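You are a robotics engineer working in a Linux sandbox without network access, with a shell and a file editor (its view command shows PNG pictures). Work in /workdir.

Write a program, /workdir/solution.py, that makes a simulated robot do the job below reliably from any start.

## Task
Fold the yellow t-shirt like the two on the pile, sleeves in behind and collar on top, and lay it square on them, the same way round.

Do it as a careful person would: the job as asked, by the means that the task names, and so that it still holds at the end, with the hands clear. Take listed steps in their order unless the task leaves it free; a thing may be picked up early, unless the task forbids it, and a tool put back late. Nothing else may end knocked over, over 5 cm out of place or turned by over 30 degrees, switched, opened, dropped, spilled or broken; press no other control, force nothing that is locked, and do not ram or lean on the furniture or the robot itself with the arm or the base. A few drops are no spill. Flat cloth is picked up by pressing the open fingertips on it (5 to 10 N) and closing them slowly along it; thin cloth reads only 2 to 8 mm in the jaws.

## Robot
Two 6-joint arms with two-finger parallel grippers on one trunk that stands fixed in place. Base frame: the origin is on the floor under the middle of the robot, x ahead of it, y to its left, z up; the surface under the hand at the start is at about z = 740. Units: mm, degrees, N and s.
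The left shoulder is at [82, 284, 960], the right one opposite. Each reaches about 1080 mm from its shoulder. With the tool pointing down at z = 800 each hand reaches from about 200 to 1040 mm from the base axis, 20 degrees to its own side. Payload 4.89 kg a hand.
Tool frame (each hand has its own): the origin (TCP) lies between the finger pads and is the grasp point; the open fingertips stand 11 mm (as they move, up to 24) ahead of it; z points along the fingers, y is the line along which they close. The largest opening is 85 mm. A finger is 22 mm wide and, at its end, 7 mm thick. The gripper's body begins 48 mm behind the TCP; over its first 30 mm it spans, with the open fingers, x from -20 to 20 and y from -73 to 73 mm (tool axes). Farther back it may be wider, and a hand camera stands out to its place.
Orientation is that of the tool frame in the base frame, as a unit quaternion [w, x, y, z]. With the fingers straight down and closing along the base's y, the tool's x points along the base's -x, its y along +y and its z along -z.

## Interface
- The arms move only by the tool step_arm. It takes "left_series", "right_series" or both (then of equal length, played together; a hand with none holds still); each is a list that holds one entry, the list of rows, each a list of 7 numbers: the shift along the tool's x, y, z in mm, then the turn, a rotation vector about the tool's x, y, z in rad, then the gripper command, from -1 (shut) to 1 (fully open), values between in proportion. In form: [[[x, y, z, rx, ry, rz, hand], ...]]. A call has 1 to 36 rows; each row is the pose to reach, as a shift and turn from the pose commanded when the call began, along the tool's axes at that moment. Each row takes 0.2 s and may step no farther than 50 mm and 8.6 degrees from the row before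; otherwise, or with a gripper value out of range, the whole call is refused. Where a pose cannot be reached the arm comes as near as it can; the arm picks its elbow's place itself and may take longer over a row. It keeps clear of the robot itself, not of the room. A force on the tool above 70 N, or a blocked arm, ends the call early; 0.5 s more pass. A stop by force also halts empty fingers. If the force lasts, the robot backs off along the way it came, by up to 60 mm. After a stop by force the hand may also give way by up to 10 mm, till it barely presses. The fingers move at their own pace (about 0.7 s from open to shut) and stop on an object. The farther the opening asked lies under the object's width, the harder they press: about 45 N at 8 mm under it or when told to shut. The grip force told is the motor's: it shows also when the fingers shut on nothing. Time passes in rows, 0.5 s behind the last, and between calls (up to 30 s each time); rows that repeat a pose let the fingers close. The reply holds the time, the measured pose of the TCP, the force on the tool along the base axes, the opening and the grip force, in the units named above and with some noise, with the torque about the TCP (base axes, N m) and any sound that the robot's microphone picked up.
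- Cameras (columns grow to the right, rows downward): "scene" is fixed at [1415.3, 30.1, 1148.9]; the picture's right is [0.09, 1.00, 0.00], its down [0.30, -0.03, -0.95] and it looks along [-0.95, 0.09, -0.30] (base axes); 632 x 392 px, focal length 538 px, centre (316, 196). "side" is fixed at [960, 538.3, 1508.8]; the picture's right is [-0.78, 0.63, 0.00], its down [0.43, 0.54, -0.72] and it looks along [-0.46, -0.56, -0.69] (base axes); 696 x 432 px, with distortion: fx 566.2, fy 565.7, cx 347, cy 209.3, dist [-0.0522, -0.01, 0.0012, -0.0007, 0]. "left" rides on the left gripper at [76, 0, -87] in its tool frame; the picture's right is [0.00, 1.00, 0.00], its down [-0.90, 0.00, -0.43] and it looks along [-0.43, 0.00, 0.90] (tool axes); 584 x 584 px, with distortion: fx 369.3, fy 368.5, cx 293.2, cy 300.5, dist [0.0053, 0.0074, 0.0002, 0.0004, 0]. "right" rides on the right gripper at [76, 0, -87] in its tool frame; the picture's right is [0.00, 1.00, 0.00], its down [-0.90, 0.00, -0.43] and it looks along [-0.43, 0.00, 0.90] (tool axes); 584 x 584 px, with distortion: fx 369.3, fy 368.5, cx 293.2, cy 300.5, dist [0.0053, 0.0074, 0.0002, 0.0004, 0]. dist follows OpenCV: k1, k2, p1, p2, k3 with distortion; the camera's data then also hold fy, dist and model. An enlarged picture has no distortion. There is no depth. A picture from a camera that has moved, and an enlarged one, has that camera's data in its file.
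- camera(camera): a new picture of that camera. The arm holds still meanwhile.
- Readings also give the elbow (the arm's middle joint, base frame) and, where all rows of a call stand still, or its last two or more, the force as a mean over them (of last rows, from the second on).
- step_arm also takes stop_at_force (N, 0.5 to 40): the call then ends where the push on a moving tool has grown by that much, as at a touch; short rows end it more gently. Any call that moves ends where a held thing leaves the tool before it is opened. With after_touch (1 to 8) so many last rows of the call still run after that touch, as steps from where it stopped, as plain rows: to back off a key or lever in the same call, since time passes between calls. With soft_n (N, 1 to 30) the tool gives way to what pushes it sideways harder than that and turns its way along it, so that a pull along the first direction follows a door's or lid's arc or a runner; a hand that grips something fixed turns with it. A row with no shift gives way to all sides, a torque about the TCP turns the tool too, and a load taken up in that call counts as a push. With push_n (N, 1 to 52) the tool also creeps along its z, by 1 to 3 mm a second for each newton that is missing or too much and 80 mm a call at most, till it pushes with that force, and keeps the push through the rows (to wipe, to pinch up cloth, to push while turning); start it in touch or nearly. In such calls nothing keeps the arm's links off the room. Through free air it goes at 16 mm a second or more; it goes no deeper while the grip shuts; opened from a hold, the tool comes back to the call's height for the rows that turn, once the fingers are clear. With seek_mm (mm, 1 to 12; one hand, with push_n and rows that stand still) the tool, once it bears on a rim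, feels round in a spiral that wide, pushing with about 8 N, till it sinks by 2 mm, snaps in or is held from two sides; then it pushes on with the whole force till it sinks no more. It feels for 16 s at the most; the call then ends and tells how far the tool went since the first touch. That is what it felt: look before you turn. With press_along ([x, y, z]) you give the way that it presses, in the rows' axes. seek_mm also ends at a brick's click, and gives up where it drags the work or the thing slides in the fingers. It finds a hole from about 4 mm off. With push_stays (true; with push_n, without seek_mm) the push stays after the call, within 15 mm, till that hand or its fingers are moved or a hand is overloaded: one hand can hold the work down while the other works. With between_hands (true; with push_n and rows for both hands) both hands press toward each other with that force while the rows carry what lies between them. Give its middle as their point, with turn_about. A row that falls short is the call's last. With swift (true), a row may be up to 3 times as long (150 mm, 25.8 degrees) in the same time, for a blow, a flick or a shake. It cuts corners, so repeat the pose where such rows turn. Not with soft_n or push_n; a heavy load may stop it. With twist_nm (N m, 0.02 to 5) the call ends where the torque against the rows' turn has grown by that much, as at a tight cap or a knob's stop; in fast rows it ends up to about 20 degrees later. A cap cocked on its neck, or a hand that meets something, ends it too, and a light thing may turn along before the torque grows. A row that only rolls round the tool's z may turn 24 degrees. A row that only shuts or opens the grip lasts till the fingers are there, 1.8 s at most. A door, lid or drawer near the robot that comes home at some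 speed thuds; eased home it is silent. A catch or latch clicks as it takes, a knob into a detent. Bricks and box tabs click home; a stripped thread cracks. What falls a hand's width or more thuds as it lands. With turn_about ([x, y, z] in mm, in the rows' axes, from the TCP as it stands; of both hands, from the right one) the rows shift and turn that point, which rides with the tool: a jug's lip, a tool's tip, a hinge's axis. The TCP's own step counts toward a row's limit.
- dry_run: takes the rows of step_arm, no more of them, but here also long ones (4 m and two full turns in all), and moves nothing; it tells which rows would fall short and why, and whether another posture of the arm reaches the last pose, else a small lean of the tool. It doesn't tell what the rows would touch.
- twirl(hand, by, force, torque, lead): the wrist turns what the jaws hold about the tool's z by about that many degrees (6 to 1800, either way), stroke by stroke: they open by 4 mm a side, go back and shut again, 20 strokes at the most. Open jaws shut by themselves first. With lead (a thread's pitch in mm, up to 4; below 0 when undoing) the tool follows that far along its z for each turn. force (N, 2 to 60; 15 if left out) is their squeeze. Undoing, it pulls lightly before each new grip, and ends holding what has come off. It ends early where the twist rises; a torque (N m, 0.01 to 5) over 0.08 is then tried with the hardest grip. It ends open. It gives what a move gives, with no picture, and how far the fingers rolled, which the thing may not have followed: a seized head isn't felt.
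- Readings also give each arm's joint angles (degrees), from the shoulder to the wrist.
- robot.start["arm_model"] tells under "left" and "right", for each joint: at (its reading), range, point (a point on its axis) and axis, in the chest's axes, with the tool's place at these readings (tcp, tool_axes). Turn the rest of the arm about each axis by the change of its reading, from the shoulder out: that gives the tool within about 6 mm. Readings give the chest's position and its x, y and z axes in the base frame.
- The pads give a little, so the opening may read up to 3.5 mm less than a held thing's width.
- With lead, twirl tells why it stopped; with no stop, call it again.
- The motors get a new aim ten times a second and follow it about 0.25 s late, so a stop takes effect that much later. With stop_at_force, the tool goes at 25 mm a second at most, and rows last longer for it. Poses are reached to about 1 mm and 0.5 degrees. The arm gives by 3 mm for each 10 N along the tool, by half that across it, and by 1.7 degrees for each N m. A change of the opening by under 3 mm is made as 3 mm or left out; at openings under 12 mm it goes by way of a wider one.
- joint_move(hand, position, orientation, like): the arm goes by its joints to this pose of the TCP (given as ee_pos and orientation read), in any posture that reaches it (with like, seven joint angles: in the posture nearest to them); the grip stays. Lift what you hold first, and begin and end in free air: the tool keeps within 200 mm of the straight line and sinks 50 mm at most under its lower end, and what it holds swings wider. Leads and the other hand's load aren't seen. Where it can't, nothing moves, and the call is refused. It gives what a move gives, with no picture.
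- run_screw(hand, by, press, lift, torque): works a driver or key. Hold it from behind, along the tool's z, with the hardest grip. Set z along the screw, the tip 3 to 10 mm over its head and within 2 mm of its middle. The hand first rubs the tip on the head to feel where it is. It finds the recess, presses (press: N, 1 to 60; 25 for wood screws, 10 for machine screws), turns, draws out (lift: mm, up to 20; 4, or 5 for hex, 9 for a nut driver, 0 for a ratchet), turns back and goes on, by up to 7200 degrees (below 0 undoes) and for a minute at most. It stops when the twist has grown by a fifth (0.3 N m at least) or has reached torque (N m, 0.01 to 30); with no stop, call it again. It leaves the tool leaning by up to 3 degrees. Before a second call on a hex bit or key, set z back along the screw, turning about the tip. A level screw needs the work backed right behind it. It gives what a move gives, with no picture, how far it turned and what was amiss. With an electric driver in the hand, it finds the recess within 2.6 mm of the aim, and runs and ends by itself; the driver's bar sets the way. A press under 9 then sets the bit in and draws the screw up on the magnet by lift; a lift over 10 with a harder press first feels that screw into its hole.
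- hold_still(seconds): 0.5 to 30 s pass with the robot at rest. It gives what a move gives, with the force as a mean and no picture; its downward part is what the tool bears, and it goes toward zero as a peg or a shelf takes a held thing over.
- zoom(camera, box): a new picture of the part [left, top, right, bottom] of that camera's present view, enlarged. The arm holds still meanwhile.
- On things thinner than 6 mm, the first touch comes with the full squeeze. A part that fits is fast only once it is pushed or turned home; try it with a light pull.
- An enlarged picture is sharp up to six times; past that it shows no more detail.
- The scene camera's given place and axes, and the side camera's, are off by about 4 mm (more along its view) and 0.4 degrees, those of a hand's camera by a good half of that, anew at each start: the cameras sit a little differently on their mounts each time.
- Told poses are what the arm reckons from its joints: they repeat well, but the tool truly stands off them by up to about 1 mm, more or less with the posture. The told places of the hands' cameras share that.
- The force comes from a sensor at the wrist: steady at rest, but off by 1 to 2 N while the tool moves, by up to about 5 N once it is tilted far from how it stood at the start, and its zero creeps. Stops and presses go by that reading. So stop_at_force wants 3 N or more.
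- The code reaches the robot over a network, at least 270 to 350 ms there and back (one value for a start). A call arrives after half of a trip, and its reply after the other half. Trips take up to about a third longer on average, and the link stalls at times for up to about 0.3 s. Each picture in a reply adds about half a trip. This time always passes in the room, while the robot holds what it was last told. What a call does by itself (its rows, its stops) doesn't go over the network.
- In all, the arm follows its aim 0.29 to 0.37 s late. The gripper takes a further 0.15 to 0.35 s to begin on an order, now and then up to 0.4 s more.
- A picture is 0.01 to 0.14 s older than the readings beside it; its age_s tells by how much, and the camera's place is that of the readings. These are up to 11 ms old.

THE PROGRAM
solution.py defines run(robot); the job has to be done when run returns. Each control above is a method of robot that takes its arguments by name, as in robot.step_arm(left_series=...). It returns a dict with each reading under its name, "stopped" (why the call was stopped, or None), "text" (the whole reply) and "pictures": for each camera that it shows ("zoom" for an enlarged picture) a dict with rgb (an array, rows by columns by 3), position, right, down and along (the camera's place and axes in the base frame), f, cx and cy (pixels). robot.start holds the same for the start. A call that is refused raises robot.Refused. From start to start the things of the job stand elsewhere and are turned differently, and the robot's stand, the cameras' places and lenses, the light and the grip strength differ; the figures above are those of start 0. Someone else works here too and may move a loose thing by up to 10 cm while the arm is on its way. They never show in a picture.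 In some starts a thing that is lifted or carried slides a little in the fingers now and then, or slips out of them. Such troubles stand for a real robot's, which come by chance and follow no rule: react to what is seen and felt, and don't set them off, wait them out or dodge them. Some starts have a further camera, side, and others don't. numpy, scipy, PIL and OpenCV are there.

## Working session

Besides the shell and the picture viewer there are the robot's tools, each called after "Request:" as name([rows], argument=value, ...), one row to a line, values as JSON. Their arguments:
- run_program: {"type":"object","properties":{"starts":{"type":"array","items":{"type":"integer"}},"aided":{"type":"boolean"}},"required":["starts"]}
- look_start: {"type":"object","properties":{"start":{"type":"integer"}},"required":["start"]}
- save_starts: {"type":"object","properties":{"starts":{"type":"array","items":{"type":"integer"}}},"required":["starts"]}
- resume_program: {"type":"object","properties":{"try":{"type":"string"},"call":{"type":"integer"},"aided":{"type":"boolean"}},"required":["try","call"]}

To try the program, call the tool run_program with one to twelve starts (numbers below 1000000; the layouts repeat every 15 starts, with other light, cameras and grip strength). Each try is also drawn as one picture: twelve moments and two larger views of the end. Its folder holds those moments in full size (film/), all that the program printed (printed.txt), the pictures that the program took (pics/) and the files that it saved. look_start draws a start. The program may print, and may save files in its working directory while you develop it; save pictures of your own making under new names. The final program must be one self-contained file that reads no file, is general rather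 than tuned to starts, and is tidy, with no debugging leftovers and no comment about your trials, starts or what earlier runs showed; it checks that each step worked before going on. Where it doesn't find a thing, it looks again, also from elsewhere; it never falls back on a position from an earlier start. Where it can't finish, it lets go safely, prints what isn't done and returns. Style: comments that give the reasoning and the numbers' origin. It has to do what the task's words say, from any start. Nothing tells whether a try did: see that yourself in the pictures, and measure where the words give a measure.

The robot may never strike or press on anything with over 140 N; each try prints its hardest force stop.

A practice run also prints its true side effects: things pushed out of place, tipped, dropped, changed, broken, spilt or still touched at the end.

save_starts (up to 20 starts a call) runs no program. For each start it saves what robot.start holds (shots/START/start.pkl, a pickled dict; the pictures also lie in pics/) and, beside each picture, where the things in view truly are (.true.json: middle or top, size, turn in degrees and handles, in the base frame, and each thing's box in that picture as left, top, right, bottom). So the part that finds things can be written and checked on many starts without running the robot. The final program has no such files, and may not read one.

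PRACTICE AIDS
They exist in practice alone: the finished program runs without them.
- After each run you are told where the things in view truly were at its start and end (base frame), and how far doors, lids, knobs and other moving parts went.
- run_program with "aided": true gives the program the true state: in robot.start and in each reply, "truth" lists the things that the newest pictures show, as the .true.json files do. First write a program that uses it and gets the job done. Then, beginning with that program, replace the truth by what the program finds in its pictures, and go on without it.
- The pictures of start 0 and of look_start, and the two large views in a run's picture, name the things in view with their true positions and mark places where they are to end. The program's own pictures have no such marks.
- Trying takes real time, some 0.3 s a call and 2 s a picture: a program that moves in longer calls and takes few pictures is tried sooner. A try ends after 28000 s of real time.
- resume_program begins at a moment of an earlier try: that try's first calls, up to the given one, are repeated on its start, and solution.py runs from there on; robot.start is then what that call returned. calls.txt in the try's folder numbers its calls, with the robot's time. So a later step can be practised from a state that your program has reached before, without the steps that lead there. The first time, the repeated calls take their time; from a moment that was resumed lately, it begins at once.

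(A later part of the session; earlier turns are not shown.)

```bash
cd /workdir; cat src/a_geom.py src/c_move.py
```

```text
import contextlib
import functools
import itertools

import cv2
import numpy as np
from scipy import ndimage, optimize
from scipy.spatial.transform import Rotation

HANDS = ("left", "right")
UP = np.array([0.0, 0.0, 1.0])
TOOL_DOWN = np.diag([-1.0, 1.0, -1.0])       # fingers down, closing along the base's y
CAMERA = np.array([76.0, 0.0, -87.0])        # a hand's camera, in its tool frame
CAMERA_LEAN = 25.6                           # degrees from the tool's z to that camera's axis
WIDE = 85.0                                  # the largest opening
TABLE = 740.0                                # the table top, as the task gives it; it is felt later
# The robot stops the axis of each of these parts so far from an arm's thick links, and from its beam.
ARM_BERTH = {"gripper": 132, "camera": 115, "flange": 168, "wrist": 152}
BEAM_BERTH = {"gripper": 105, "camera": 85, "flange": 110, "wrist": 110}
MARGIN = 6.0                                 # mm kept from every limit: the arm model's own error


class Mishap(Exception):
    """A step went wrong, but the job can go on from a new look."""


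class GiveUp(Exception):
    """The job can't go on; the text says why."""


# ---------------------------------------------------------------- geometry

def vec(*values):
    return np.array(values, float)


def norm(v):
    return np.linalg.norm(v, axis=-1)


def unit(v):
    return v / (norm(v) + 1e-9)


def dot(a, b):
    return (a * b).sum(-1)


def lift(xy, z):
    return vec(xy[0], xy[1], z)


def way(degrees):
    return vec(np.cos(np.radians(degrees)), np.sin(np.radians(degrees)))


def bearing(v):
    return np.degrees(np.arctan2(v[1], v[0]))


def left_of(v):
    return vec(-v[1], v[0])


def wrap(degrees):
    return (degrees + 180) % 360 - 180


def turn(axis, degrees):
    """Rotation matrix about an axis; a stack of them for an array of angles."""
    return Rotation.from_rotvec(np.multiply.outer(np.radians(degrees), axis)).as_matrix()


def tip_ahead(opening):
    """How far the fingertips stand ahead of the TCP. They swing on 57 mm links, from 11 mm
    when open to 24 mm when shut."""
    return np.sqrt(57.0 ** 2 - (opening / 2 - 6) ** 2) - 32.8


def gap(a0, a1, b0, b1):
    """Distance between the segments a0-a1 and b0-b1 (also for arrays of segments)."""
    da, db, off = a1 - a0, b1 - b0, a0 - b0
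    aa, bb, ab = dot(da, da) + 1e-9, dot(db, db) + 1e-9, dot(da, db)
    ao, bo = dot(da, off), dot(db, off)
    s = np.clip((ab * bo - ao * bb) / (aa * bb - ab * ab + 1e-9), 0, 1)
    t = np.clip((ab * s + bo) / bb, 0, 1)
    s = np.clip((ab * t - ao) / aa, 0, 1)
    return norm(off + da * s[..., None] - db * t[..., None])


class Arm:
    """One arm's kinematics in closed form, elbow up, with the lengths of robot.start's model."""

    def __init__(self, model, chest):
        points, axes = np.array(model["point"]), np.array(model["axis"])
        normal = axes[1]
        upper, fore = points[3] - points[1], points[4] - points[3]
        self.base = chest + points[0]
        self.upper = norm(upper - normal * (upper @ normal))
        self.fore = norm(fore - normal * (fore @ normal))
        step = (points[6] - points[5]) @ axes[5]
        wrist = points[5] + axes[5] * step
        self.wrist_link = abs(step)
        self.hand_link = norm(np.array(model["tcp"]) - wrist)
        self.offset = (wrist - points[0]) @ normal

    def solve(self, pos, rot):
        """The links as (end, end, radius), and the mm to spare before a joint's limit."""
        wrist = pos - self.hand_link * rot[..., 2]
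        out = wrist - self.base
        radius = norm(out[..., :2])
        head = np.arctan2(out[..., 1], out[..., 0]) - np.arcsin(np.clip(self.offset / radius, -1, 1))
        ahead = np.stack([np.cos(head), np.sin(head), 0 * head], -1)
        aside = np.cross(UP, ahead)
        link = np.cross(rot[..., 2], aside)
        link /= norm(link)[..., None] + 1e-9
        bend = wrist - self.wrist_link * link
        fore_end = bend - self.offset * aside
        level, up = dot(fore_end - self.base, ahead), (fore_end - self.base)[..., 2]
        span = np.hypot(level, up)
        rise = np.arctan2(up, level) + np.arccos(np.clip(
            (self.upper ** 2 + span ** 2 - self.fore ** 2) / (2 * self.upper * span), -1, 1))
        elbow = self.base + self.upper * (ahead * np.cos(rise)[..., None] + UP * np.sin(rise)[..., None])
        roll = np.degrees(np.arctan2(dot(rot[..., 1], link), -dot(rot[..., 0], link)))
        base, shoulder = self.base + 0 * wrist, self.base + self.offset * aside
        flange, camera = pos - 130 * rot[..., 2], pos + rot @ CAMERA
        links = {"foot": (base - 162 * UP, base, 80), "shoulder": (base, shoulder, 80),
                 "upper": (shoulder, elbow + self.offset * aside, 80), "fore": (elbow, fore_end, 65),
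                 "bend": (fore_end, bend, 55), "wrist": (bend, wrist, 58), "flange": (wrist, flange, 60),
                 "gripper": (flange, pos - 25 * rot[..., 2], 48), "camera": (camera, camera, 30)}
        # Short of a straight elbow, of a wrist over the first axis, of an upper arm leant far
        # back and of the last joint's 175 degrees; a degree counts as 3 mm.
        spare = np.min([self.upper + self.fore - 10 - span, span - 160, radius - 150,
                        3 * (138 - np.degrees(rise)), 3 * (168 - abs(roll))], 0)
        return links, spare

    def spare(self, pos, rot):
        """Mm to spare at this pose; below 0 the arm would stop short of it."""
        links, spare = self.solve(pos, rot)
        # The front edge of the beam that carries both arms.
        beam = [vec(self.base[0] + 60, y, self.base[2] - 192) + 0 * pos for y in (-600, 600)]
        for part, berth in BEAM_BERTH.items():
            spare = np.minimum(spare, gap(*links[part][:2], *beam) - berth)
        return np.minimum(spare, hand_to_arm(links, links))


def hand_to_arm(hand, arm):
    """Mm to spare between one arm's hand and wrist and the thick links of the same or the other arm."""
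    return np.min([gap(*hand[part][:2], *arm[link][:2]) - berth
                   for part, berth in ARM_BERTH.items() for link in ("foot", "shoulder", "upper")], 0)


def between_arms(first, second):
    """Mm to spare between two arms' links."""
    return np.min([gap(a0, a1, b0, b1) - ra - rb for a0, a1, ra in first.values() for b0, b1, rb in second.values()]
                  + [hand_to_arm(first, second) - MARGIN, hand_to_arm(second, first) - MARGIN], 0)



# ---------------------------------------------------------------- moving

# A pose is seven numbers: the point of the shut fingertips, the yaw (at 0 the fingers close along
# y and the camera is behind them), the way in which the fingers lean from straight down (x and y,
# in degrees) and the opening.
XY, TIP, Z, YAW, LEAN, OPENING = slice(0, 2), slice(0, 3), 2, 3, slice(4, 6), 6
SHUT_TIP = tip_ahead(12.0)
STRIDE, SWING = 48.0, 8.2                    # mm and degrees a row, just inside the robot's limits
EXTRA_LEANS = np.array(sorted(np.arange(-60, 80, 1.5), key=abs))


def pose(xy, z, yaw, opening, lean=(0, 0)):
    return np.r_[xy[:2], z, yaw, lean, opening].astype(float)


def altered(base, xy=None, z=None, yaw=None, lean=None, opening=None):
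    new = base.copy()
    for part, value in ((XY, xy), (Z, z), (YAW, yaw), (LEAN, lean), (OPENING, opening)):
        if value is not None:
            new[part] = value
    return new


def tilt(lean):
    return Rotation.from_rotvec(np.radians(lean) @ np.array([[0, -1, 0], [1, 0, 0]])).as_matrix()


def tool(poses):
    """The TCP and the tool's axes for a pose, or for an array of poses."""
    rot = tilt(poses[..., LEAN]) @ turn(UP, poses[..., YAW]) @ TOOL_DOWN
    return poses[..., TIP] - SHUT_TIP * rot[..., 2], rot


def other(hand):
    return HANDS[hand == HANDS[0]]


class Hands:
    """Plans and plays the rows of both arms, and keeps the poses that were last commanded."""

    def __init__(self, robot):
        self.robot, self.read = robot, robot.start
        chest = np.array(robot.start["chest position"])
        self.arm = {hand: Arm(robot.start["arm_model"][hand], chest) for hand in HANDS}
        self.at = {hand: pose((0, 0), 0, 0, self.width(hand)) for hand in HANDS}
        self.ground = lambda xy: TABLE
        self.reserve = 0.0
        self.adopt(HANDS)

    @contextlib.contextmanager
    def keeping(self, reserve):
        """Plan with so many mm in reserve: for later steps, as things never lie quite as foreseen."""
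        self.reserve, before = reserve, self.reserve
        try:
            yield
        finally:
            self.reserve = before

    def width(self, hand):
        return self.read[hand + "_grip_width"]

    def force(self, hand):
        return np.array(self.read[hand + "_contact_force"])

    def holds(self, hand):
        """Shut fingers read 0 when empty, and about 2 mm on the least bit of cloth."""
        return self.at[hand][OPENING] == 0 and self.width(hand) > 0.7

    def measured(self, hand):
        rot = Rotation.from_quat(np.roll(self.read[hand + "_orientation"], -1)).as_matrix()
        lean = unit(rot[:2, 2]) * np.degrees(np.arccos(np.clip(-rot[2, 2], -1, 1)))
        tip = self.read[hand + "_ee_pos"] + SHUT_TIP * rot[:, 2]
        before = self.at[hand]
        yaw = before[YAW] + wrap(bearing(-(tilt(lean).T @ rot)[:, 0]) - before[YAW])
        return pose(tip, tip[2], yaw, before[OPENING], lean)

    def adopt(self, hands):
        for hand in hands:
            self.at[hand] = self.measured(hand)

    def settle(self):
        """At rest in free air the readings tell the commanded poses exactly."""
        self.read = self.robot.hold_still(seconds=0.5)
        self.adopt(HANDS)

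    def links(self, hand, poses):
        return self.arm[hand].solve(*tool(poses))[0]

    def yaw_for(self, hand, xy, yaw):
        """The same yaw, counted from the middle of the wrist's range at that place."""
        middle = bearing(xy - self.arm[hand].base[:2])
        return middle + wrap(yaw - middle)

    def can(self, hand, poses):
        """Whether the arm reaches these poses with the camera, palm and wrist off the ground."""
        pos, rot = tool(poses)
        good = self.arm[hand].spare(pos, rot) > MARGIN + self.reserve
        for point, radius in ((CAMERA, 36), (vec(0, 45, -60), 30), (vec(0, -45, -60), 30), (vec(0, 0, -150), 65)):
            place = pos + rot @ point
            good &= place[..., 2] - radius > self.ground(place[..., :2])
        return good

    def within_reach(self, hand, poses):
        """The poses, leant no more than needed. Pointing the fingers away from the arm's base
        adds up to 150 mm of reach; pointing them at it keeps the wrist off the arm itself."""
        poses = np.array(poses)
        for k in np.flatnonzero(~self.can(hand, poses)):
            trials = np.tile(poses[k], (len(EXTRA_LEANS), 1))
            trials[:, LEAN] += np.outer(EXTRA_LEANS, unit(poses[k, XY] - self.arm[hand].base[:2]))
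            good = self.can(hand, trials) & (norm(trials[:, LEAN]) < 75)
            if not good.any():
                return None
            poses[k] = trials[good.argmax()]
        return poses

    def fit(self, ways):
        """A quick test: whether both hands can be at their waypoints, pair by pair."""
        poses = [self.within_reach(hand, ways[hand]) for hand in HANDS]
        return (all(line is not None for line in poses)
                and between_arms(*map(self.links, HANDS, poses)).min() > self.reserve / 2)

    def rows(self, ways, stride=STRIDE):
        """Rows that take the hands through their waypoints in step, or None if they can't."""
        ways = {hand: self.within_reach(hand, way_) for hand, way_ in ways.items()}
        if any(way_ is None for way_ in ways.values()):
            return None
        rows = {hand: [self.at[hand]] for hand in ways}
        for goals in zip(*ways.values(), strict=True):
            count = 1
            while True:
                legs, longest = {}, 0
                for hand, goal in zip(ways, goals):
                    legs[hand] = self.within_reach(hand, np.linspace(rows[hand][-1], goal, count + 1)[1:])
                    if legs[hand] is None or count > 200:
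                        return None
                    legs[hand][:, OPENING] = goal[OPENING]
                    pos, rot = tool(np.vstack([rows[hand][-1], legs[hand]]))
                    swing = Rotation.from_matrix(rot[:-1].transpose(0, 2, 1) @ rot[1:]).magnitude()
                    longest = max(longest, norm(np.diff(pos, axis=0)).max() / stride, np.degrees(swing).max() / SWING)
                if longest <= 1:
                    break
                count = max(count + 1, int(count * min(longest, 3 if count > 1 else 99)))
            for hand in ways:
                rows[hand] += list(legs[hand])
        rows = {hand: np.array(line) for hand, line in rows.items()}
        if len(rows) == 2:
            clearance = between_arms(*(self.links(hand, rows[hand]) for hand in rows))
            # Arms that stand too near each other may still move apart.
            if clearance.min() < min(0, clearance[0] - 1):
                return None
        return {hand: line[1:] for hand, line in rows.items()}

    def move(self, ways, stride=STRIDE, **options):
        """Play waypoints. True if a stop that the options ask for came; any other is a Mishap."""
        rows = self.rows(ways, stride)
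        if rows is None:
            raise Mishap("a pose is out of reach")
        if len(rows) == 1:
            self.make_way(*rows, self.links(*rows, *rows.values()))
        held = [hand for hand in HANDS if self.holds(hand)]
        for first in range(0, len(next(iter(rows.values()))), 36):
            series = {}
            for hand in rows:
                part = rows[hand][first:first + 36]
                (pos0, rot0), (pos, rot) = tool(self.at[hand]), tool(part)
                series[hand + "_series"] = [np.column_stack([
                    (pos - pos0) @ rot0, Rotation.from_matrix(rot0.T @ rot).as_rotvec(),
                    np.clip(2 * part[:, OPENING] / WIDE - 1, -1, 1)]).tolist()]
                self.at[hand] = part[-1].copy()
            try:
                self.read = self.robot.step_arm(**series, **options)
            except self.robot.Refused as refusal:
                # A call that was broken off may have been played in part.
                self.read = {**self.robot.hold_still(seconds=0.5), "stopped": str(refusal)}
            # The arm is up to 4 mm from its aim as a fast call ends, and gives 0.3 mm a newton.
            short = any(norm(self.measured(hand)[TIP] - self.at[hand][TIP]) > 9 + 0.4 * norm(self.force(hand))
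                        for hand in rows)
            if self.read["stopped"] or short:
                self.adopt(rows)
                for hand in rows:
                    self.at[hand][OPENING] = self.width(hand) if self.width(hand) > 16 else 0
                if "stop_at_force" in options and self.read["stopped"] and all(map(self.holds, held)):
                    return True
                raise Mishap(self.read["stopped"] or "an arm fell short")
        if any(self.at[hand][OPENING] == 0 and not self.holds(hand) for hand in held):
            raise Mishap("the cloth slipped out")
        return False

    def way_out(self, hand, links):
        """Where the other hand has to be, to be clear of these links of this hand's arm: no farther
        out than it must go. None if there is no such place."""
        idle = other(hand)
        now, base = self.at[idle], self.arm[idle].base
        if between_arms(links, self.links(idle, now)).min() > 25:
            return now
        rests = [pose((x, base[1] + np.sign(base[1]) * y), max(now[Z], TABLE + 380), 0, now[OPENING])
                 for y in (-200, -80, 40, 160, 280) for x in (420, 560)]
        room = [min(between_arms(links, self.links(idle, rest)).min(), 60) for rest in rests]
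        return next((rests[k] for k in np.argsort(-np.array(room), kind="stable")
                     if room[k] > 5 and self.rows({idle: [rests[k]], hand: [self.at[hand]]})), None)

    def make_way(self, hand, links):
        rest = self.way_out(hand, links)
        if rest is None:
            raise Mishap("the arms are in each other's way")
        if rest is not self.at[other(hand)]:
            self.move({other(hand): [rest], hand: [self.at[hand]]})

    def strain(self, hand, waypoints):
        """A measure of how ill these waypoints suit a hand: the rows that they take, and the
        degrees of lean that its reach adds to them. Infinite if it can't go through them."""
        rows = self.rows({hand: waypoints})
        if rows is None or self.way_out(hand, self.links(hand, rows[hand])) is None:
            return np.inf
        added = self.within_reach(hand, waypoints)[:, LEAN] - np.array(waypoints)[:, LEAN]
        return len(rows[hand]) + norm(added).max() + norm(waypoints[0][LEAN])

    def picture(self, hand):
        picture = dict(self.robot.camera(camera=hand)["pictures"][hand])
        picture["clear"] = clear_of_robot(picture, *tool(self.at[hand]), self.width(hand),
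                                          self.links(other(hand), self.at[other(hand)]))
        return picture

    def viewpoint(self, hand, target, eye):
        """The pose with the camera at `eye`. The fingers hide one side of its picture, so the
        target goes 11 degrees to the other side, in the middle of what is left."""
        slant = target[:2] - eye[:2]
        lean = unit(slant) * np.degrees(np.arctan2(norm(slant), eye[2] - target[2]))
        poses = np.array([pose((0, 0), 0, yaw, WIDE, lean - (CAMERA_LEAN - 11) * way(yaw))
                          for yaw in (0, bearing(eye[:2] - self.arm[hand].base[:2]))])
        pos, rot = tool(poses)
        poses[:, TIP] = eye - pos - rot @ CAMERA
        return next(iter(poses[self.can(hand, poses)]), None)

    def look(self, target, height, aside=(0, 0), hands=HANDS):
        """A picture of the target from `height` above it, as straight down as an arm can take it."""
        for back, hand in itertools.product((0, 50, -50, 100, -100, 160, 230, 300, 400), hands):
            eye = target + lift(aside + back * unit(self.arm[hand].base[:2] - target[:2]), height)
            goal = self.viewpoint(hand, target, eye)
            if goal is not None and self.strain(hand, [goal]) < np.inf:
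                links = {**self.links(hand, goal), "sight": (target, eye - 200 * UP, 0.33 * height)}
                if self.way_out(hand, links) is not None:
                    self.make_way(hand, links)
                self.move({hand: [goal]})
                self.settle()
                return self.picture(hand)
        raise Mishap("no arm can look there")

    def feel(self, hand, xy, about):
        """The height of what lies under xy, felt with the open fingers, which give the most."""
        above = about + 30
        start = self.pinch_pose(hand, xy, above, 0, WIDE)
        if start is None:
            return None
        self.move({hand: [altered(start, z=start[Z] + 80), start]})
        touched = self.move({hand: [altered(start, z=start[Z] - 55)]}, stop_at_force=3)
        end = self.at[hand]
        height = above + end[Z] - start[Z] - 0.3 * self.force(hand)[2]
        self.move({hand: [altered(end, z=end[Z] + 120)]})
        return height if touched else None

    def pinch_pose(self, hand, xy, level, yaw, opening, lean=0):
        """The pose with both open fingertips on `level`, leant beyond `lean` by as little as the
        arm needs, and if possible only about the line between them."""
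        yaw = self.yaw_for(hand, xy, yaw)
        leans = sorted(itertools.product(np.arange(-38, 39, 2), (0, -3, 3, -6, 6)),
                       key=lambda pair: abs(pair[0]) + 6 * abs(pair[1]))
        poses = np.array([pose(xy, level, yaw, opening, lean + a * way(yaw) + b * way(yaw + 90)) for a, b in leans])
        poses = self.on_tips(poses, opening)
        raised = poses + pose((0, 0), 40, 0, 0)
        return next(iter(poses[self.can(hand, poses) & self.can(hand, raised)]), None)

    @staticmethod
    def on_tips(poses, opening):
        """Shift poses so that it is the lowest corner of the opened fingers that has their height."""
        poses, rot = poses.copy(), tool(poses)[1]
        poses[..., TIP] += (SHUT_TIP - tip_ahead(max(opening, 12))) * rot[..., 2]
        poses[..., Z] += 11 * abs(rot[..., 2, 0]) + opening / 2 * abs(rot[..., 2, 1])
        poses[..., OPENING] = opening
        return poses

    def pinch_way(self, hand, grip, level, flip, lean=0):
        """Waypoints that come down open and close along the ground in seven steps, following the
        fingertips' arc; None if out of reach. `flip` turns the hand round, by 0 or 180 degrees."""
        down = self.pinch_pose(hand, grip.xy, level, bearing(grip.across) - 90 + flip, grip.opening, lean)
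        if down is None:
            return None
        waypoints = [altered(down, z=down[Z] + rise) for rise in (100, 42, 14, 0, -0.1)]
        orders = [*np.linspace(grip.opening, 6, 8)[1:], 0, 0, 0]
        # The fingers begin about a row after the arm, which therefore goes by the order before.
        # It keeps creeping, for a row that only shuts would wait until the fingers met.
        for k, (order, opening) in enumerate(zip(orders, [grip.opening, *np.maximum(orders, 6)])):
            xy = grip.xy + grip.shift * (1 - opening / grip.opening) * grip.across
            waypoints.append(altered(self.on_tips(altered(down, xy=xy, z=level + 0.05 * k), opening), opening=order))
        return waypoints

    def pinch(self, ways):
        try:
            self.move(ways)
        except Mishap:
            # A stop that comes as the fingers meet does no harm.
            if any(self.at[hand][Z] > way_[-1][Z] + 25 for hand, way_ in ways.items()):
                raise
        if not all(map(self.holds, ways)):
            raise Mishap("a pinch missed the cloth")

    def let_go(self, hand):
        free = altered(self.at[hand], z=self.at[hand][Z] + 8, opening=36)
        self.move({hand: [altered(free, opening=self.at[hand][OPENING]), free,
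                          altered(free, z=max(free[Z], TABLE + 150))]})
```

```bash
cd /workdir; cat src/b_see.py
```

```text
# ---------------------------------------------------------------- pictures

def project(picture, points):
    """Pixel column and row of points in the base frame; far off the picture if out of view."""
    ray = points - picture["position"]
    depth = ray @ picture["along"]
    x, y = ray @ picture["right"] / np.maximum(depth, 1), ray @ picture["down"] / np.maximum(depth, 1)
    r2 = x * x + y * y
    if picture.get("dist") is not None:
        k1, k2, p1, p2, k3 = picture["dist"]
        gain = 1 + r2 * (k1 + r2 * (k2 + r2 * k3))
        x, y = (x * gain + 2 * p1 * x * y + p2 * (r2 + 2 * x * x),
                y * gain + p1 * (r2 + 2 * y * y) + 2 * p2 * x * y)
    column = np.where((depth < 1) | (r2 > 1.6), -1e4, picture["cx"] + picture["f"] * x)
    return column, picture["cy"] + picture.get("fy", picture["f"]) * y


def disc(radius):
    size = 2 * int(round(radius)) + 1
    return cv2.getStructuringElement(cv2.MORPH_ELLIPSE, (size, size))


def morph(mask, operation, radius):
    return cv2.morphologyEx(mask.astype(np.uint8), operation, disc(radius)) > 0


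def largest(mask):
    labels, count = ndimage.label(mask)
    return labels == 1 + np.argmax(np.bincount(labels.ravel())[1:]) if count else mask


def is_yellow(rgb):
    """Yellow has much more of both red and green than of blue. Grey things in warm light come up
    to 25 levels; glare leaves the shirt only 45, but is brighter than they are."""
    warm = np.minimum(rgb[..., 0], rgb[..., 1])
    least = np.interp(warm, (0, 120, 215, 245), (5, 36, 40, 28))
    return (warm - rgb[..., 2] > least) & (rgb[..., 0] > 0.93 * rgb[..., 1])


def is_red(rgb):
    """Red, with green and blue about level: that leaves out wood and the shirt's orange print."""
    red, green, blue = np.moveaxis(rgb, -1, 0)
    return (red > 1.3 * np.maximum(green, blue) + 10) & (green - blue < 0.17 * red)


def greenness(rgb):
    """Levels of green over a mix of red and blue that a warm or cold cast leaves alone: 20 to 40
    on the table, also in glare, and under 8 on a grey floor."""
    return rgb[..., 1] - 0.6 * rgb[..., 0] - 0.4 * rgb[..., 2]


class Grid:
    """A level raster, seen from above with the base's x up and its y to the left."""

    def __init__(self, centre, half, cell):
        self.cell = cell
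        self.corner = np.asarray(centre[:2]) + half
        self.shape = tuple(np.ceil(2 * (half + np.zeros(2)) / cell).astype(int))
        self.xy = self.place(np.stack(np.indices(self.shape), -1))

    def place(self, cells):
        return self.corner - np.asarray(cells) * self.cell

    def read(self, raster, xy, outside=0.0):
        cells = (self.corner - np.asarray(xy)) / self.cell
        values = ndimage.map_coordinates(raster, cells.reshape(-1, 2).T, output=float, order=1, cval=outside)
        return values.reshape(cells.shape[:-1])

    def view(self, picture, z):
        """The picture thrown on this raster at height z, and where it shows that level."""
        column, row = project(picture, np.dstack([self.xy, np.full(self.shape, z)]))
        maps = column.astype(np.float32), row.astype(np.float32)
        rgb = cv2.remap(picture["rgb"].astype(np.float32), *maps, cv2.INTER_LINEAR)
        return rgb, cv2.remap(picture["clear"], *maps, cv2.INTER_NEAREST) > 0

    def depth(self, mask):
        """Signed distance to the mask's edge in mm, above 0 inside."""
        inside = cv2.distanceTransform(np.pad(mask, 1).astype(np.uint8), cv2.DIST_L2, 5)[1:-1, 1:-1]
        outside = cv2.distanceTransform((~mask).astype(np.uint8), cv2.DIST_L2, 5)
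        return self.cell * np.where(mask, inside - 0.5, 0.5 - outside)

    def outline(self, mask, step=2.0):
        """The mask's outer edge, anticlockwise from above, as points `step` mm apart."""
        found = cv2.findContours(mask.astype(np.uint8), cv2.RETR_EXTERNAL, cv2.CHAIN_APPROX_NONE)[0]
        line = self.place(max(found, key=len)[:, 0, ::-1])
        line = ndimage.gaussian_filter1d(line, 1.2, axis=0, mode="wrap")
        if np.sum(line[:, 0] * np.roll(line[:, 1], -1) - line[:, 1] * np.roll(line[:, 0], -1)) < 0:
            line = line[::-1]
        line = np.vstack([line, line[:1]])
        run = np.r_[0, np.cumsum(norm(np.diff(line, axis=0)))]
        return np.stack([np.interp(np.arange(0, run[-1], step), run, line[:, k]) for k in (0, 1)], 1)


def clear_of_robot(picture, pos, rot, opening, other_links):
    """The pixels of a hand's picture that neither its own fingers nor the other arm cover."""
    clear = np.ones(picture["rgb"].shape[:2], np.uint8)
    half = opening / 2

    def blank(points):
        column, row = project({**picture, "dist": None}, points)
        pixels = np.stack([column, row], 1)[column > -9e3]
        if len(pixels) > 2:
            cv2.fillConvexPoly(clear, cv2.convexHull(pixels.astype(np.int32)), 0)

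    # Each finger's pad and its links, and the palm, as boxes in the tool frame with 3 mm to spare.
    boxes = [((-22, 22), (-40, 40), (-75, -44))]
    for side in (-1, 1):
        boxes.append(((-14, 14), (side * (half - 3), side * (half + 13)), (-30, tip_ahead(opening) + 3)))
        boxes.append(((-17, 19), (side * (half - 12), side * (half + 34)), (-60, tip_ahead(opening) - 36)))
    for box in boxes:
        blank(pos + np.array(list(itertools.product(*box))) @ rot.T)
    ball = np.array([unit(vec(*v)) for v in itertools.product((-1, 0, 1), repeat=3)])
    for start, end, radius in other_links.values():
        for first, second in itertools.pairwise(np.linspace(start, end, 6)):
            blank(np.vstack([first + ball * (radius + 25), second + ball * (radius + 25)]))
    return clear


def fit_line(points):
    """A point on the best line, its way (first point to last) and the points' RMS distance."""
    middle = points.mean(0)
    along = np.linalg.svd(points - middle, full_matrices=False)[2][0]
    along = along * np.sign(along @ (points[-1] - points[0]) + 1e-9)
    return middle, along, float(np.std((points - middle) @ left_of(along)))


class Frame:
    """A garment's own axes: u across it to the left, v along it towards the collar."""

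    def __init__(self, origin, axis):
        self.origin, self.axis, self.across = np.asarray(origin, float), unit(axis), left_of(unit(axis))

    def at(self, u, v):
        return self.origin + np.multiply.outer(u, self.across) + np.multiply.outer(v, self.axis)

    def place(self, uv):
        return self.origin + uv @ np.array([self.across, self.axis])

    def own(self, xy):
        return (xy - self.origin) @ self.across, (xy - self.origin) @ self.axis


class Grip:
    """A place to pinch: the fingers come down around xy and close along `across`, while their
    middle moves by `shift` that way."""

    def __init__(self, xy, across, opening, shift=0.0, merit=0.0):
        self.xy, self.across, self.opening, self.shift, self.merit = xy, unit(across), opening, shift, merit
        self.end = xy + shift * self.across

    def reversed(self):
        """The same grip with the fingers' places swapped."""
        return Grip(self.xy, -self.across, self.opening, -self.shift, self.merit)

    def fingers(self):
        return self.xy + np.outer((-1, 1), self.across) * (self.opening / 2 + 4)


def edge_grip(edge, inward, bite, outside=12.0):
    """One finger pins the cloth `bite` mm inside its edge and stays there, so that nothing is
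    dragged; the other comes along the table from outside and turns the edge up against it."""
    opening = bite + outside
    return Grip(edge + (bite - opening / 2) * inward, inward, opening, shift=opening / 2)


class Cloth:
    """The yellow shirt's outline at height z: what no picture shows to be anything else."""

    def __init__(self, grid, pictures, z):
        views = [grid.view(picture, z) for picture in pictures]
        self.grid, self.picture, (self.rgb, seen) = grid, pictures[0], views[0]
        yellow = np.all([is_yellow(rgb) | ~shown for rgb, shown in views], 0) & seen
        self.mask = ndimage.binary_fill_holes(largest(morph(yellow, cv2.MORPH_OPEN, 1)))
        self.area = self.mask.sum() * grid.cell ** 2
        # Even a tight heap covers a hand's breadth squared.
        self.found = self.area > 100 ** 2
        if self.found:
            self.centre = grid.xy[self.mask].mean(0)
            self.edge = grid.outline(self.mask)
            self.depth = grid.depth(self.mask)
            rim = morph(self.mask, cv2.MORPH_DILATE, 2) & ~self.mask
            self.whole = (rim & ~seen).sum() < 10 and not (self.mask[[0, -1]].any() or self.mask[:, [0, -1]].any())

    def inside(self, xy):
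        return self.grid.read(self.depth, xy, -99.0)

    def stretch(self, start, end):
        """The outline between two of its point numbers, going anticlockwise."""
        return self.edge[np.arange(start, start + (end - start) % len(self.edge) + 1) % len(self.edge)]

    def joins(self, first, second):
        """Whether the outline keeps within 40 mm of the straight line between two places on the cloth."""
        start, end = (norm(self.edge - xy).argmin() for xy in (first, second))
        part = min(self.stretch(start, end), self.stretch(end, start), key=len)
        aside = (part - first) @ left_of(unit(second - first))
        return abs(aside).max() < 40 and fit_line(part)[2] < 5

    def corners(self, arm=36.0, sharper=128.0):
        """Point numbers of the outline's outward corners, as measured over `arm` mm to each side."""
        steps = int(arm / 2)
        before, after = self.edge - np.roll(self.edge, steps, 0), np.roll(self.edge, -steps, 0) - self.edge
        bend = np.degrees(np.arctan2(before[:, 0] * after[:, 1] - before[:, 1] * after[:, 0], dot(before, after)))
        peak = bend == ndimage.maximum_filter1d(bend, 2 * steps + 1, mode="wrap")
        return np.flatnonzero(peak & (bend > 180 - sharper))

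    def ends(self, usable):
        """Grips on the parts that stick out, with more merit the narrower they are. Each is as near
        its part's tip as is `usable`, for the tip may hang over the table's edge."""
        before, after = np.roll(self.edge, 33, 0), np.roll(self.edge, -33, 0)
        out = self.edge - (before + after) / 2
        convex = out[:, 0] * (after - before)[:, 1] > out[:, 1] * (after - before)[:, 0]
        # 66 mm along the outline to each side: 0 on a straight edge, 0.3 at a square corner and
        # 0.6 at the end of a sleeve.
        narrow = ndimage.gaussian_filter1d(np.where(convex, 1 - norm(after - before) / 132, 0), 2, mode="wrap")
        grips = []
        for k in np.flatnonzero((narrow == ndimage.maximum_filter1d(narrow, 41, mode="wrap")) & (narrow > 0.08)):
            for depth, twist in itertools.product((22, 32, 42, 54, 66), (90, 65, 115)):
                xy, across = self.edge[k] - depth * unit(out[k]), way(bearing(-out[k]) + twist)
                # Where the cloth goes on, it may be another part's: that finger stays close.
                runs = vec(self.run(xy, across), self.run(xy, -across))
                to_left, to_right = np.where(runs < 30, runs, 16)
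                grip = Grip(xy + across * (to_left - to_right) / 2, across,
                            max(to_left + to_right + 16, 48), merit=narrow[k])
                if usable(grip):
                    grips.append(grip)
                    break
        return grips

    def run(self, start, direction):
        """How far the cloth goes on unbroken from a point along a direction."""
        return float(np.argmin(self.inside(start + np.outer(np.arange(600.0), direction)) > 0))

    def reach(self, start, direction):
        """How far the cloth goes from a point along a direction; 0 if there is none that way."""
        run = np.arange(0, 600.0)
        on = np.flatnonzero(self.inside(start + np.outer(run, direction)) > 0)
        return float(run[on[-1]]) if len(on) else 0.0

    def sides(self, frame, heights):
        """How far the cloth reaches from a frame's axis at these v: to the left, and to the right."""
        return np.array([[self.reach(frame.at(0, v), side * frame.across) for v in heights] for side in (1, -1)])

    def follow(self, frame, u, v):
        """The frame moved so that its points (u, v) lie on this outline, and the mean mm left."""
        def moved(change):
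            return Frame(frame.origin + change[:2], way(bearing(frame.axis) + change[2]))

        fits = [optimize.least_squares(lambda change: self.inside(moved(change).at(u, v)), (x, y, 0.0),
                                       loss="soft_l1", f_scale=2, x_scale=(4, 4, 1))
                for x, y in itertools.product((0.1, -70, 70), repeat=2)]
        best = min(fits, key=lambda fit: abs(fit.fun).mean() + 0.01 * norm(fit.x))
        return moved(best.x), abs(best.fun).mean()

    def oblong(self, axis):
        """The frame in the middle of a folded shirt, square to its sides, and its width and length."""
        frame = Frame(self.centre, axis)
        for _ in range(2):
            heights = np.linspace(-0.36, 0.3, 12) * np.ptp(frame.own(self.edge)[1])
            left, right = self.sides(frame, heights)
            middle, along, _ = fit_line(frame.at((left - right) / 2, heights))
            frame = Frame(middle, along)
        fold = -np.median([self.run(frame.at(u, 0), -frame.axis) for u in range(-60, 61, 30)])
        end = frame.own(self.edge)[1].max()
        return Frame(frame.at(0, (fold + end) / 2), frame.axis), np.median(left + right), end - fold

    def creases(self, zone):
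        """The area of the dark lines in a zone, in square mm. A crease's shadow is a tenth darker than
        the cloth on both sides of it; the red channel doesn't show the orange print."""
        light = np.log(cv2.GaussianBlur(self.rgb[..., 0], (0, 0), 1.5 / self.grid.cell) + 1)
        lines = cv2.morphologyEx(light, cv2.MORPH_BLACKHAT, disc(9 / self.grid.cell))
        return (zone & (self.depth > 12) & (lines > 0.1)).sum() * self.grid.cell ** 2

    def shows_print(self, xy):
        """Whether the front's print, an orange disc 40 mm wide, shows within 50 mm of xy. It has
        far less green than the cloth all round it, but as much red, which a shadow has not."""
        red, green = self.rgb[..., 0], self.rgb[..., 1]
        near = (norm(self.grid.xy - xy) < 50) & (self.depth > 25)

        def spot_and_ring(values):
            spot = cv2.GaussianBlur(values, (0, 0), 6 / self.grid.cell)
            steps = [34 / self.grid.cell * way(angle) for angle in range(0, 360, 45)]
            return spot, np.array([ndimage.shift(spot, step, order=0, mode="nearest") for step in steps])

        share, shares = spot_and_ring(green / (red + 1))
        light, lights = spot_and_ring(red)
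        return bool((near & (share < np.sort(shares, 0)[1] - 0.06) & (light > 0.9 * np.median(lights, 0))).any())


class Hem:
    """A straight edge between two square corners, with the side seams that run up from them."""

    def __init__(self, cloth, start, end):
        edge = cloth.stretch(start, end)
        self.line = fit_line(edge[8:-8])
        # The outline runs anticlockwise: down the left seam, along the hem and up the right seam.
        self.seams = {1: fit_line(cloth.stretch(start - 75, start - 10)[::-1]),
                      -1: fit_line(cloth.stretch(end + 10, end + 75))}
        self.corner = {1: edge[0], -1: edge[-1]}
        axis = unit(self.seams[1][1] + self.seams[-1][1])
        self.frame = Frame((edge[0] + edge[-1]) / 2, axis)
        self.width = (self.seams[1][0] - self.seams[-1][0]) @ self.frame.across
        splay = abs(wrap(bearing(self.seams[1][1]) - bearing(self.seams[-1][1])))
        skew = abs(wrap(bearing(axis) - bearing(left_of(self.line[1]))))
        crooked = self.line[2] + self.seams[1][2] + self.seams[-1][2]
        # About 1 for a shirt that lies open, and over 3 for the chance edges of a heap.
        self.fault = splay / 15 + skew / 15 + crooked / 7


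def find_hem(cloth, least, most):
    """The pair of corners between `least` and `most` mm apart that looks most like a hem, if any does."""
    hems = []
    for start, end in itertools.permutations(cloth.corners(), 2):
        chord = norm(cloth.edge[start] - cloth.edge[end])
        if least < chord < most and 2 * len(cloth.stretch(start, end)) < 1.25 * chord:
            hems.append(Hem(cloth, start, end))
    return min((hem for hem in hems if hem.fault < 2.6), key=lambda hem: hem.fault, default=None)


class Pile:
    """The top shirt of the pile: its middle, its size and the way to its collar."""

    def __init__(self, grid, picture, top):
        rgb, seen = grid.view(picture, top - 6)      # its rounded rim makes the outline
        mask = ndimage.binary_fill_holes(largest(morph(is_red(rgb) & seen, cv2.MORPH_OPEN, 2)))
        self.found = mask.sum() * grid.cell ** 2 > 120 ** 2
        if not self.found:
            return
        self.top = top
        self.whole = not (morph(mask, cv2.MORPH_DILATE, 3) & ~seen).any()
        middle, size, angle = cv2.minAreaRect(grid.outline(mask).astype(np.float32))
        self.width, self.length = sorted(size)
        frame = Frame(middle, way(angle + (0 if size[0] > size[1] else 90)))
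        # The neckband's seams are the only dark lines well inside the outline.
        light = rgb.sum(-1)
        lines = np.clip(cv2.GaussianBlur(light, (0, 0), 8 / grid.cell) - cv2.GaussianBlur(light, (0, 0), 1), 4, None)
        u, v = frame.own(grid.xy)
        band = (grid.depth(mask) > 10) & (abs(u) < self.width / 3) & (abs(v) > self.length / 5)
        self.contrast = lines[band & (v > 0)].mean() / lines[band & (v < 0)].mean()
        self.frame = Frame(middle, frame.axis * (1 if self.contrast > 1 else -1))

    def distance(self, xy):
        """Mm outside the pile; the shirt underneath may stand out by 12."""
        u, v = self.frame.own(xy)
        du, dv = abs(u) - self.width / 2 - 12, abs(v) - self.length / 2 - 12
        return np.hypot(np.maximum(du, 0), np.maximum(dv, 0)) + np.minimum(np.maximum(du, dv), 0)
```

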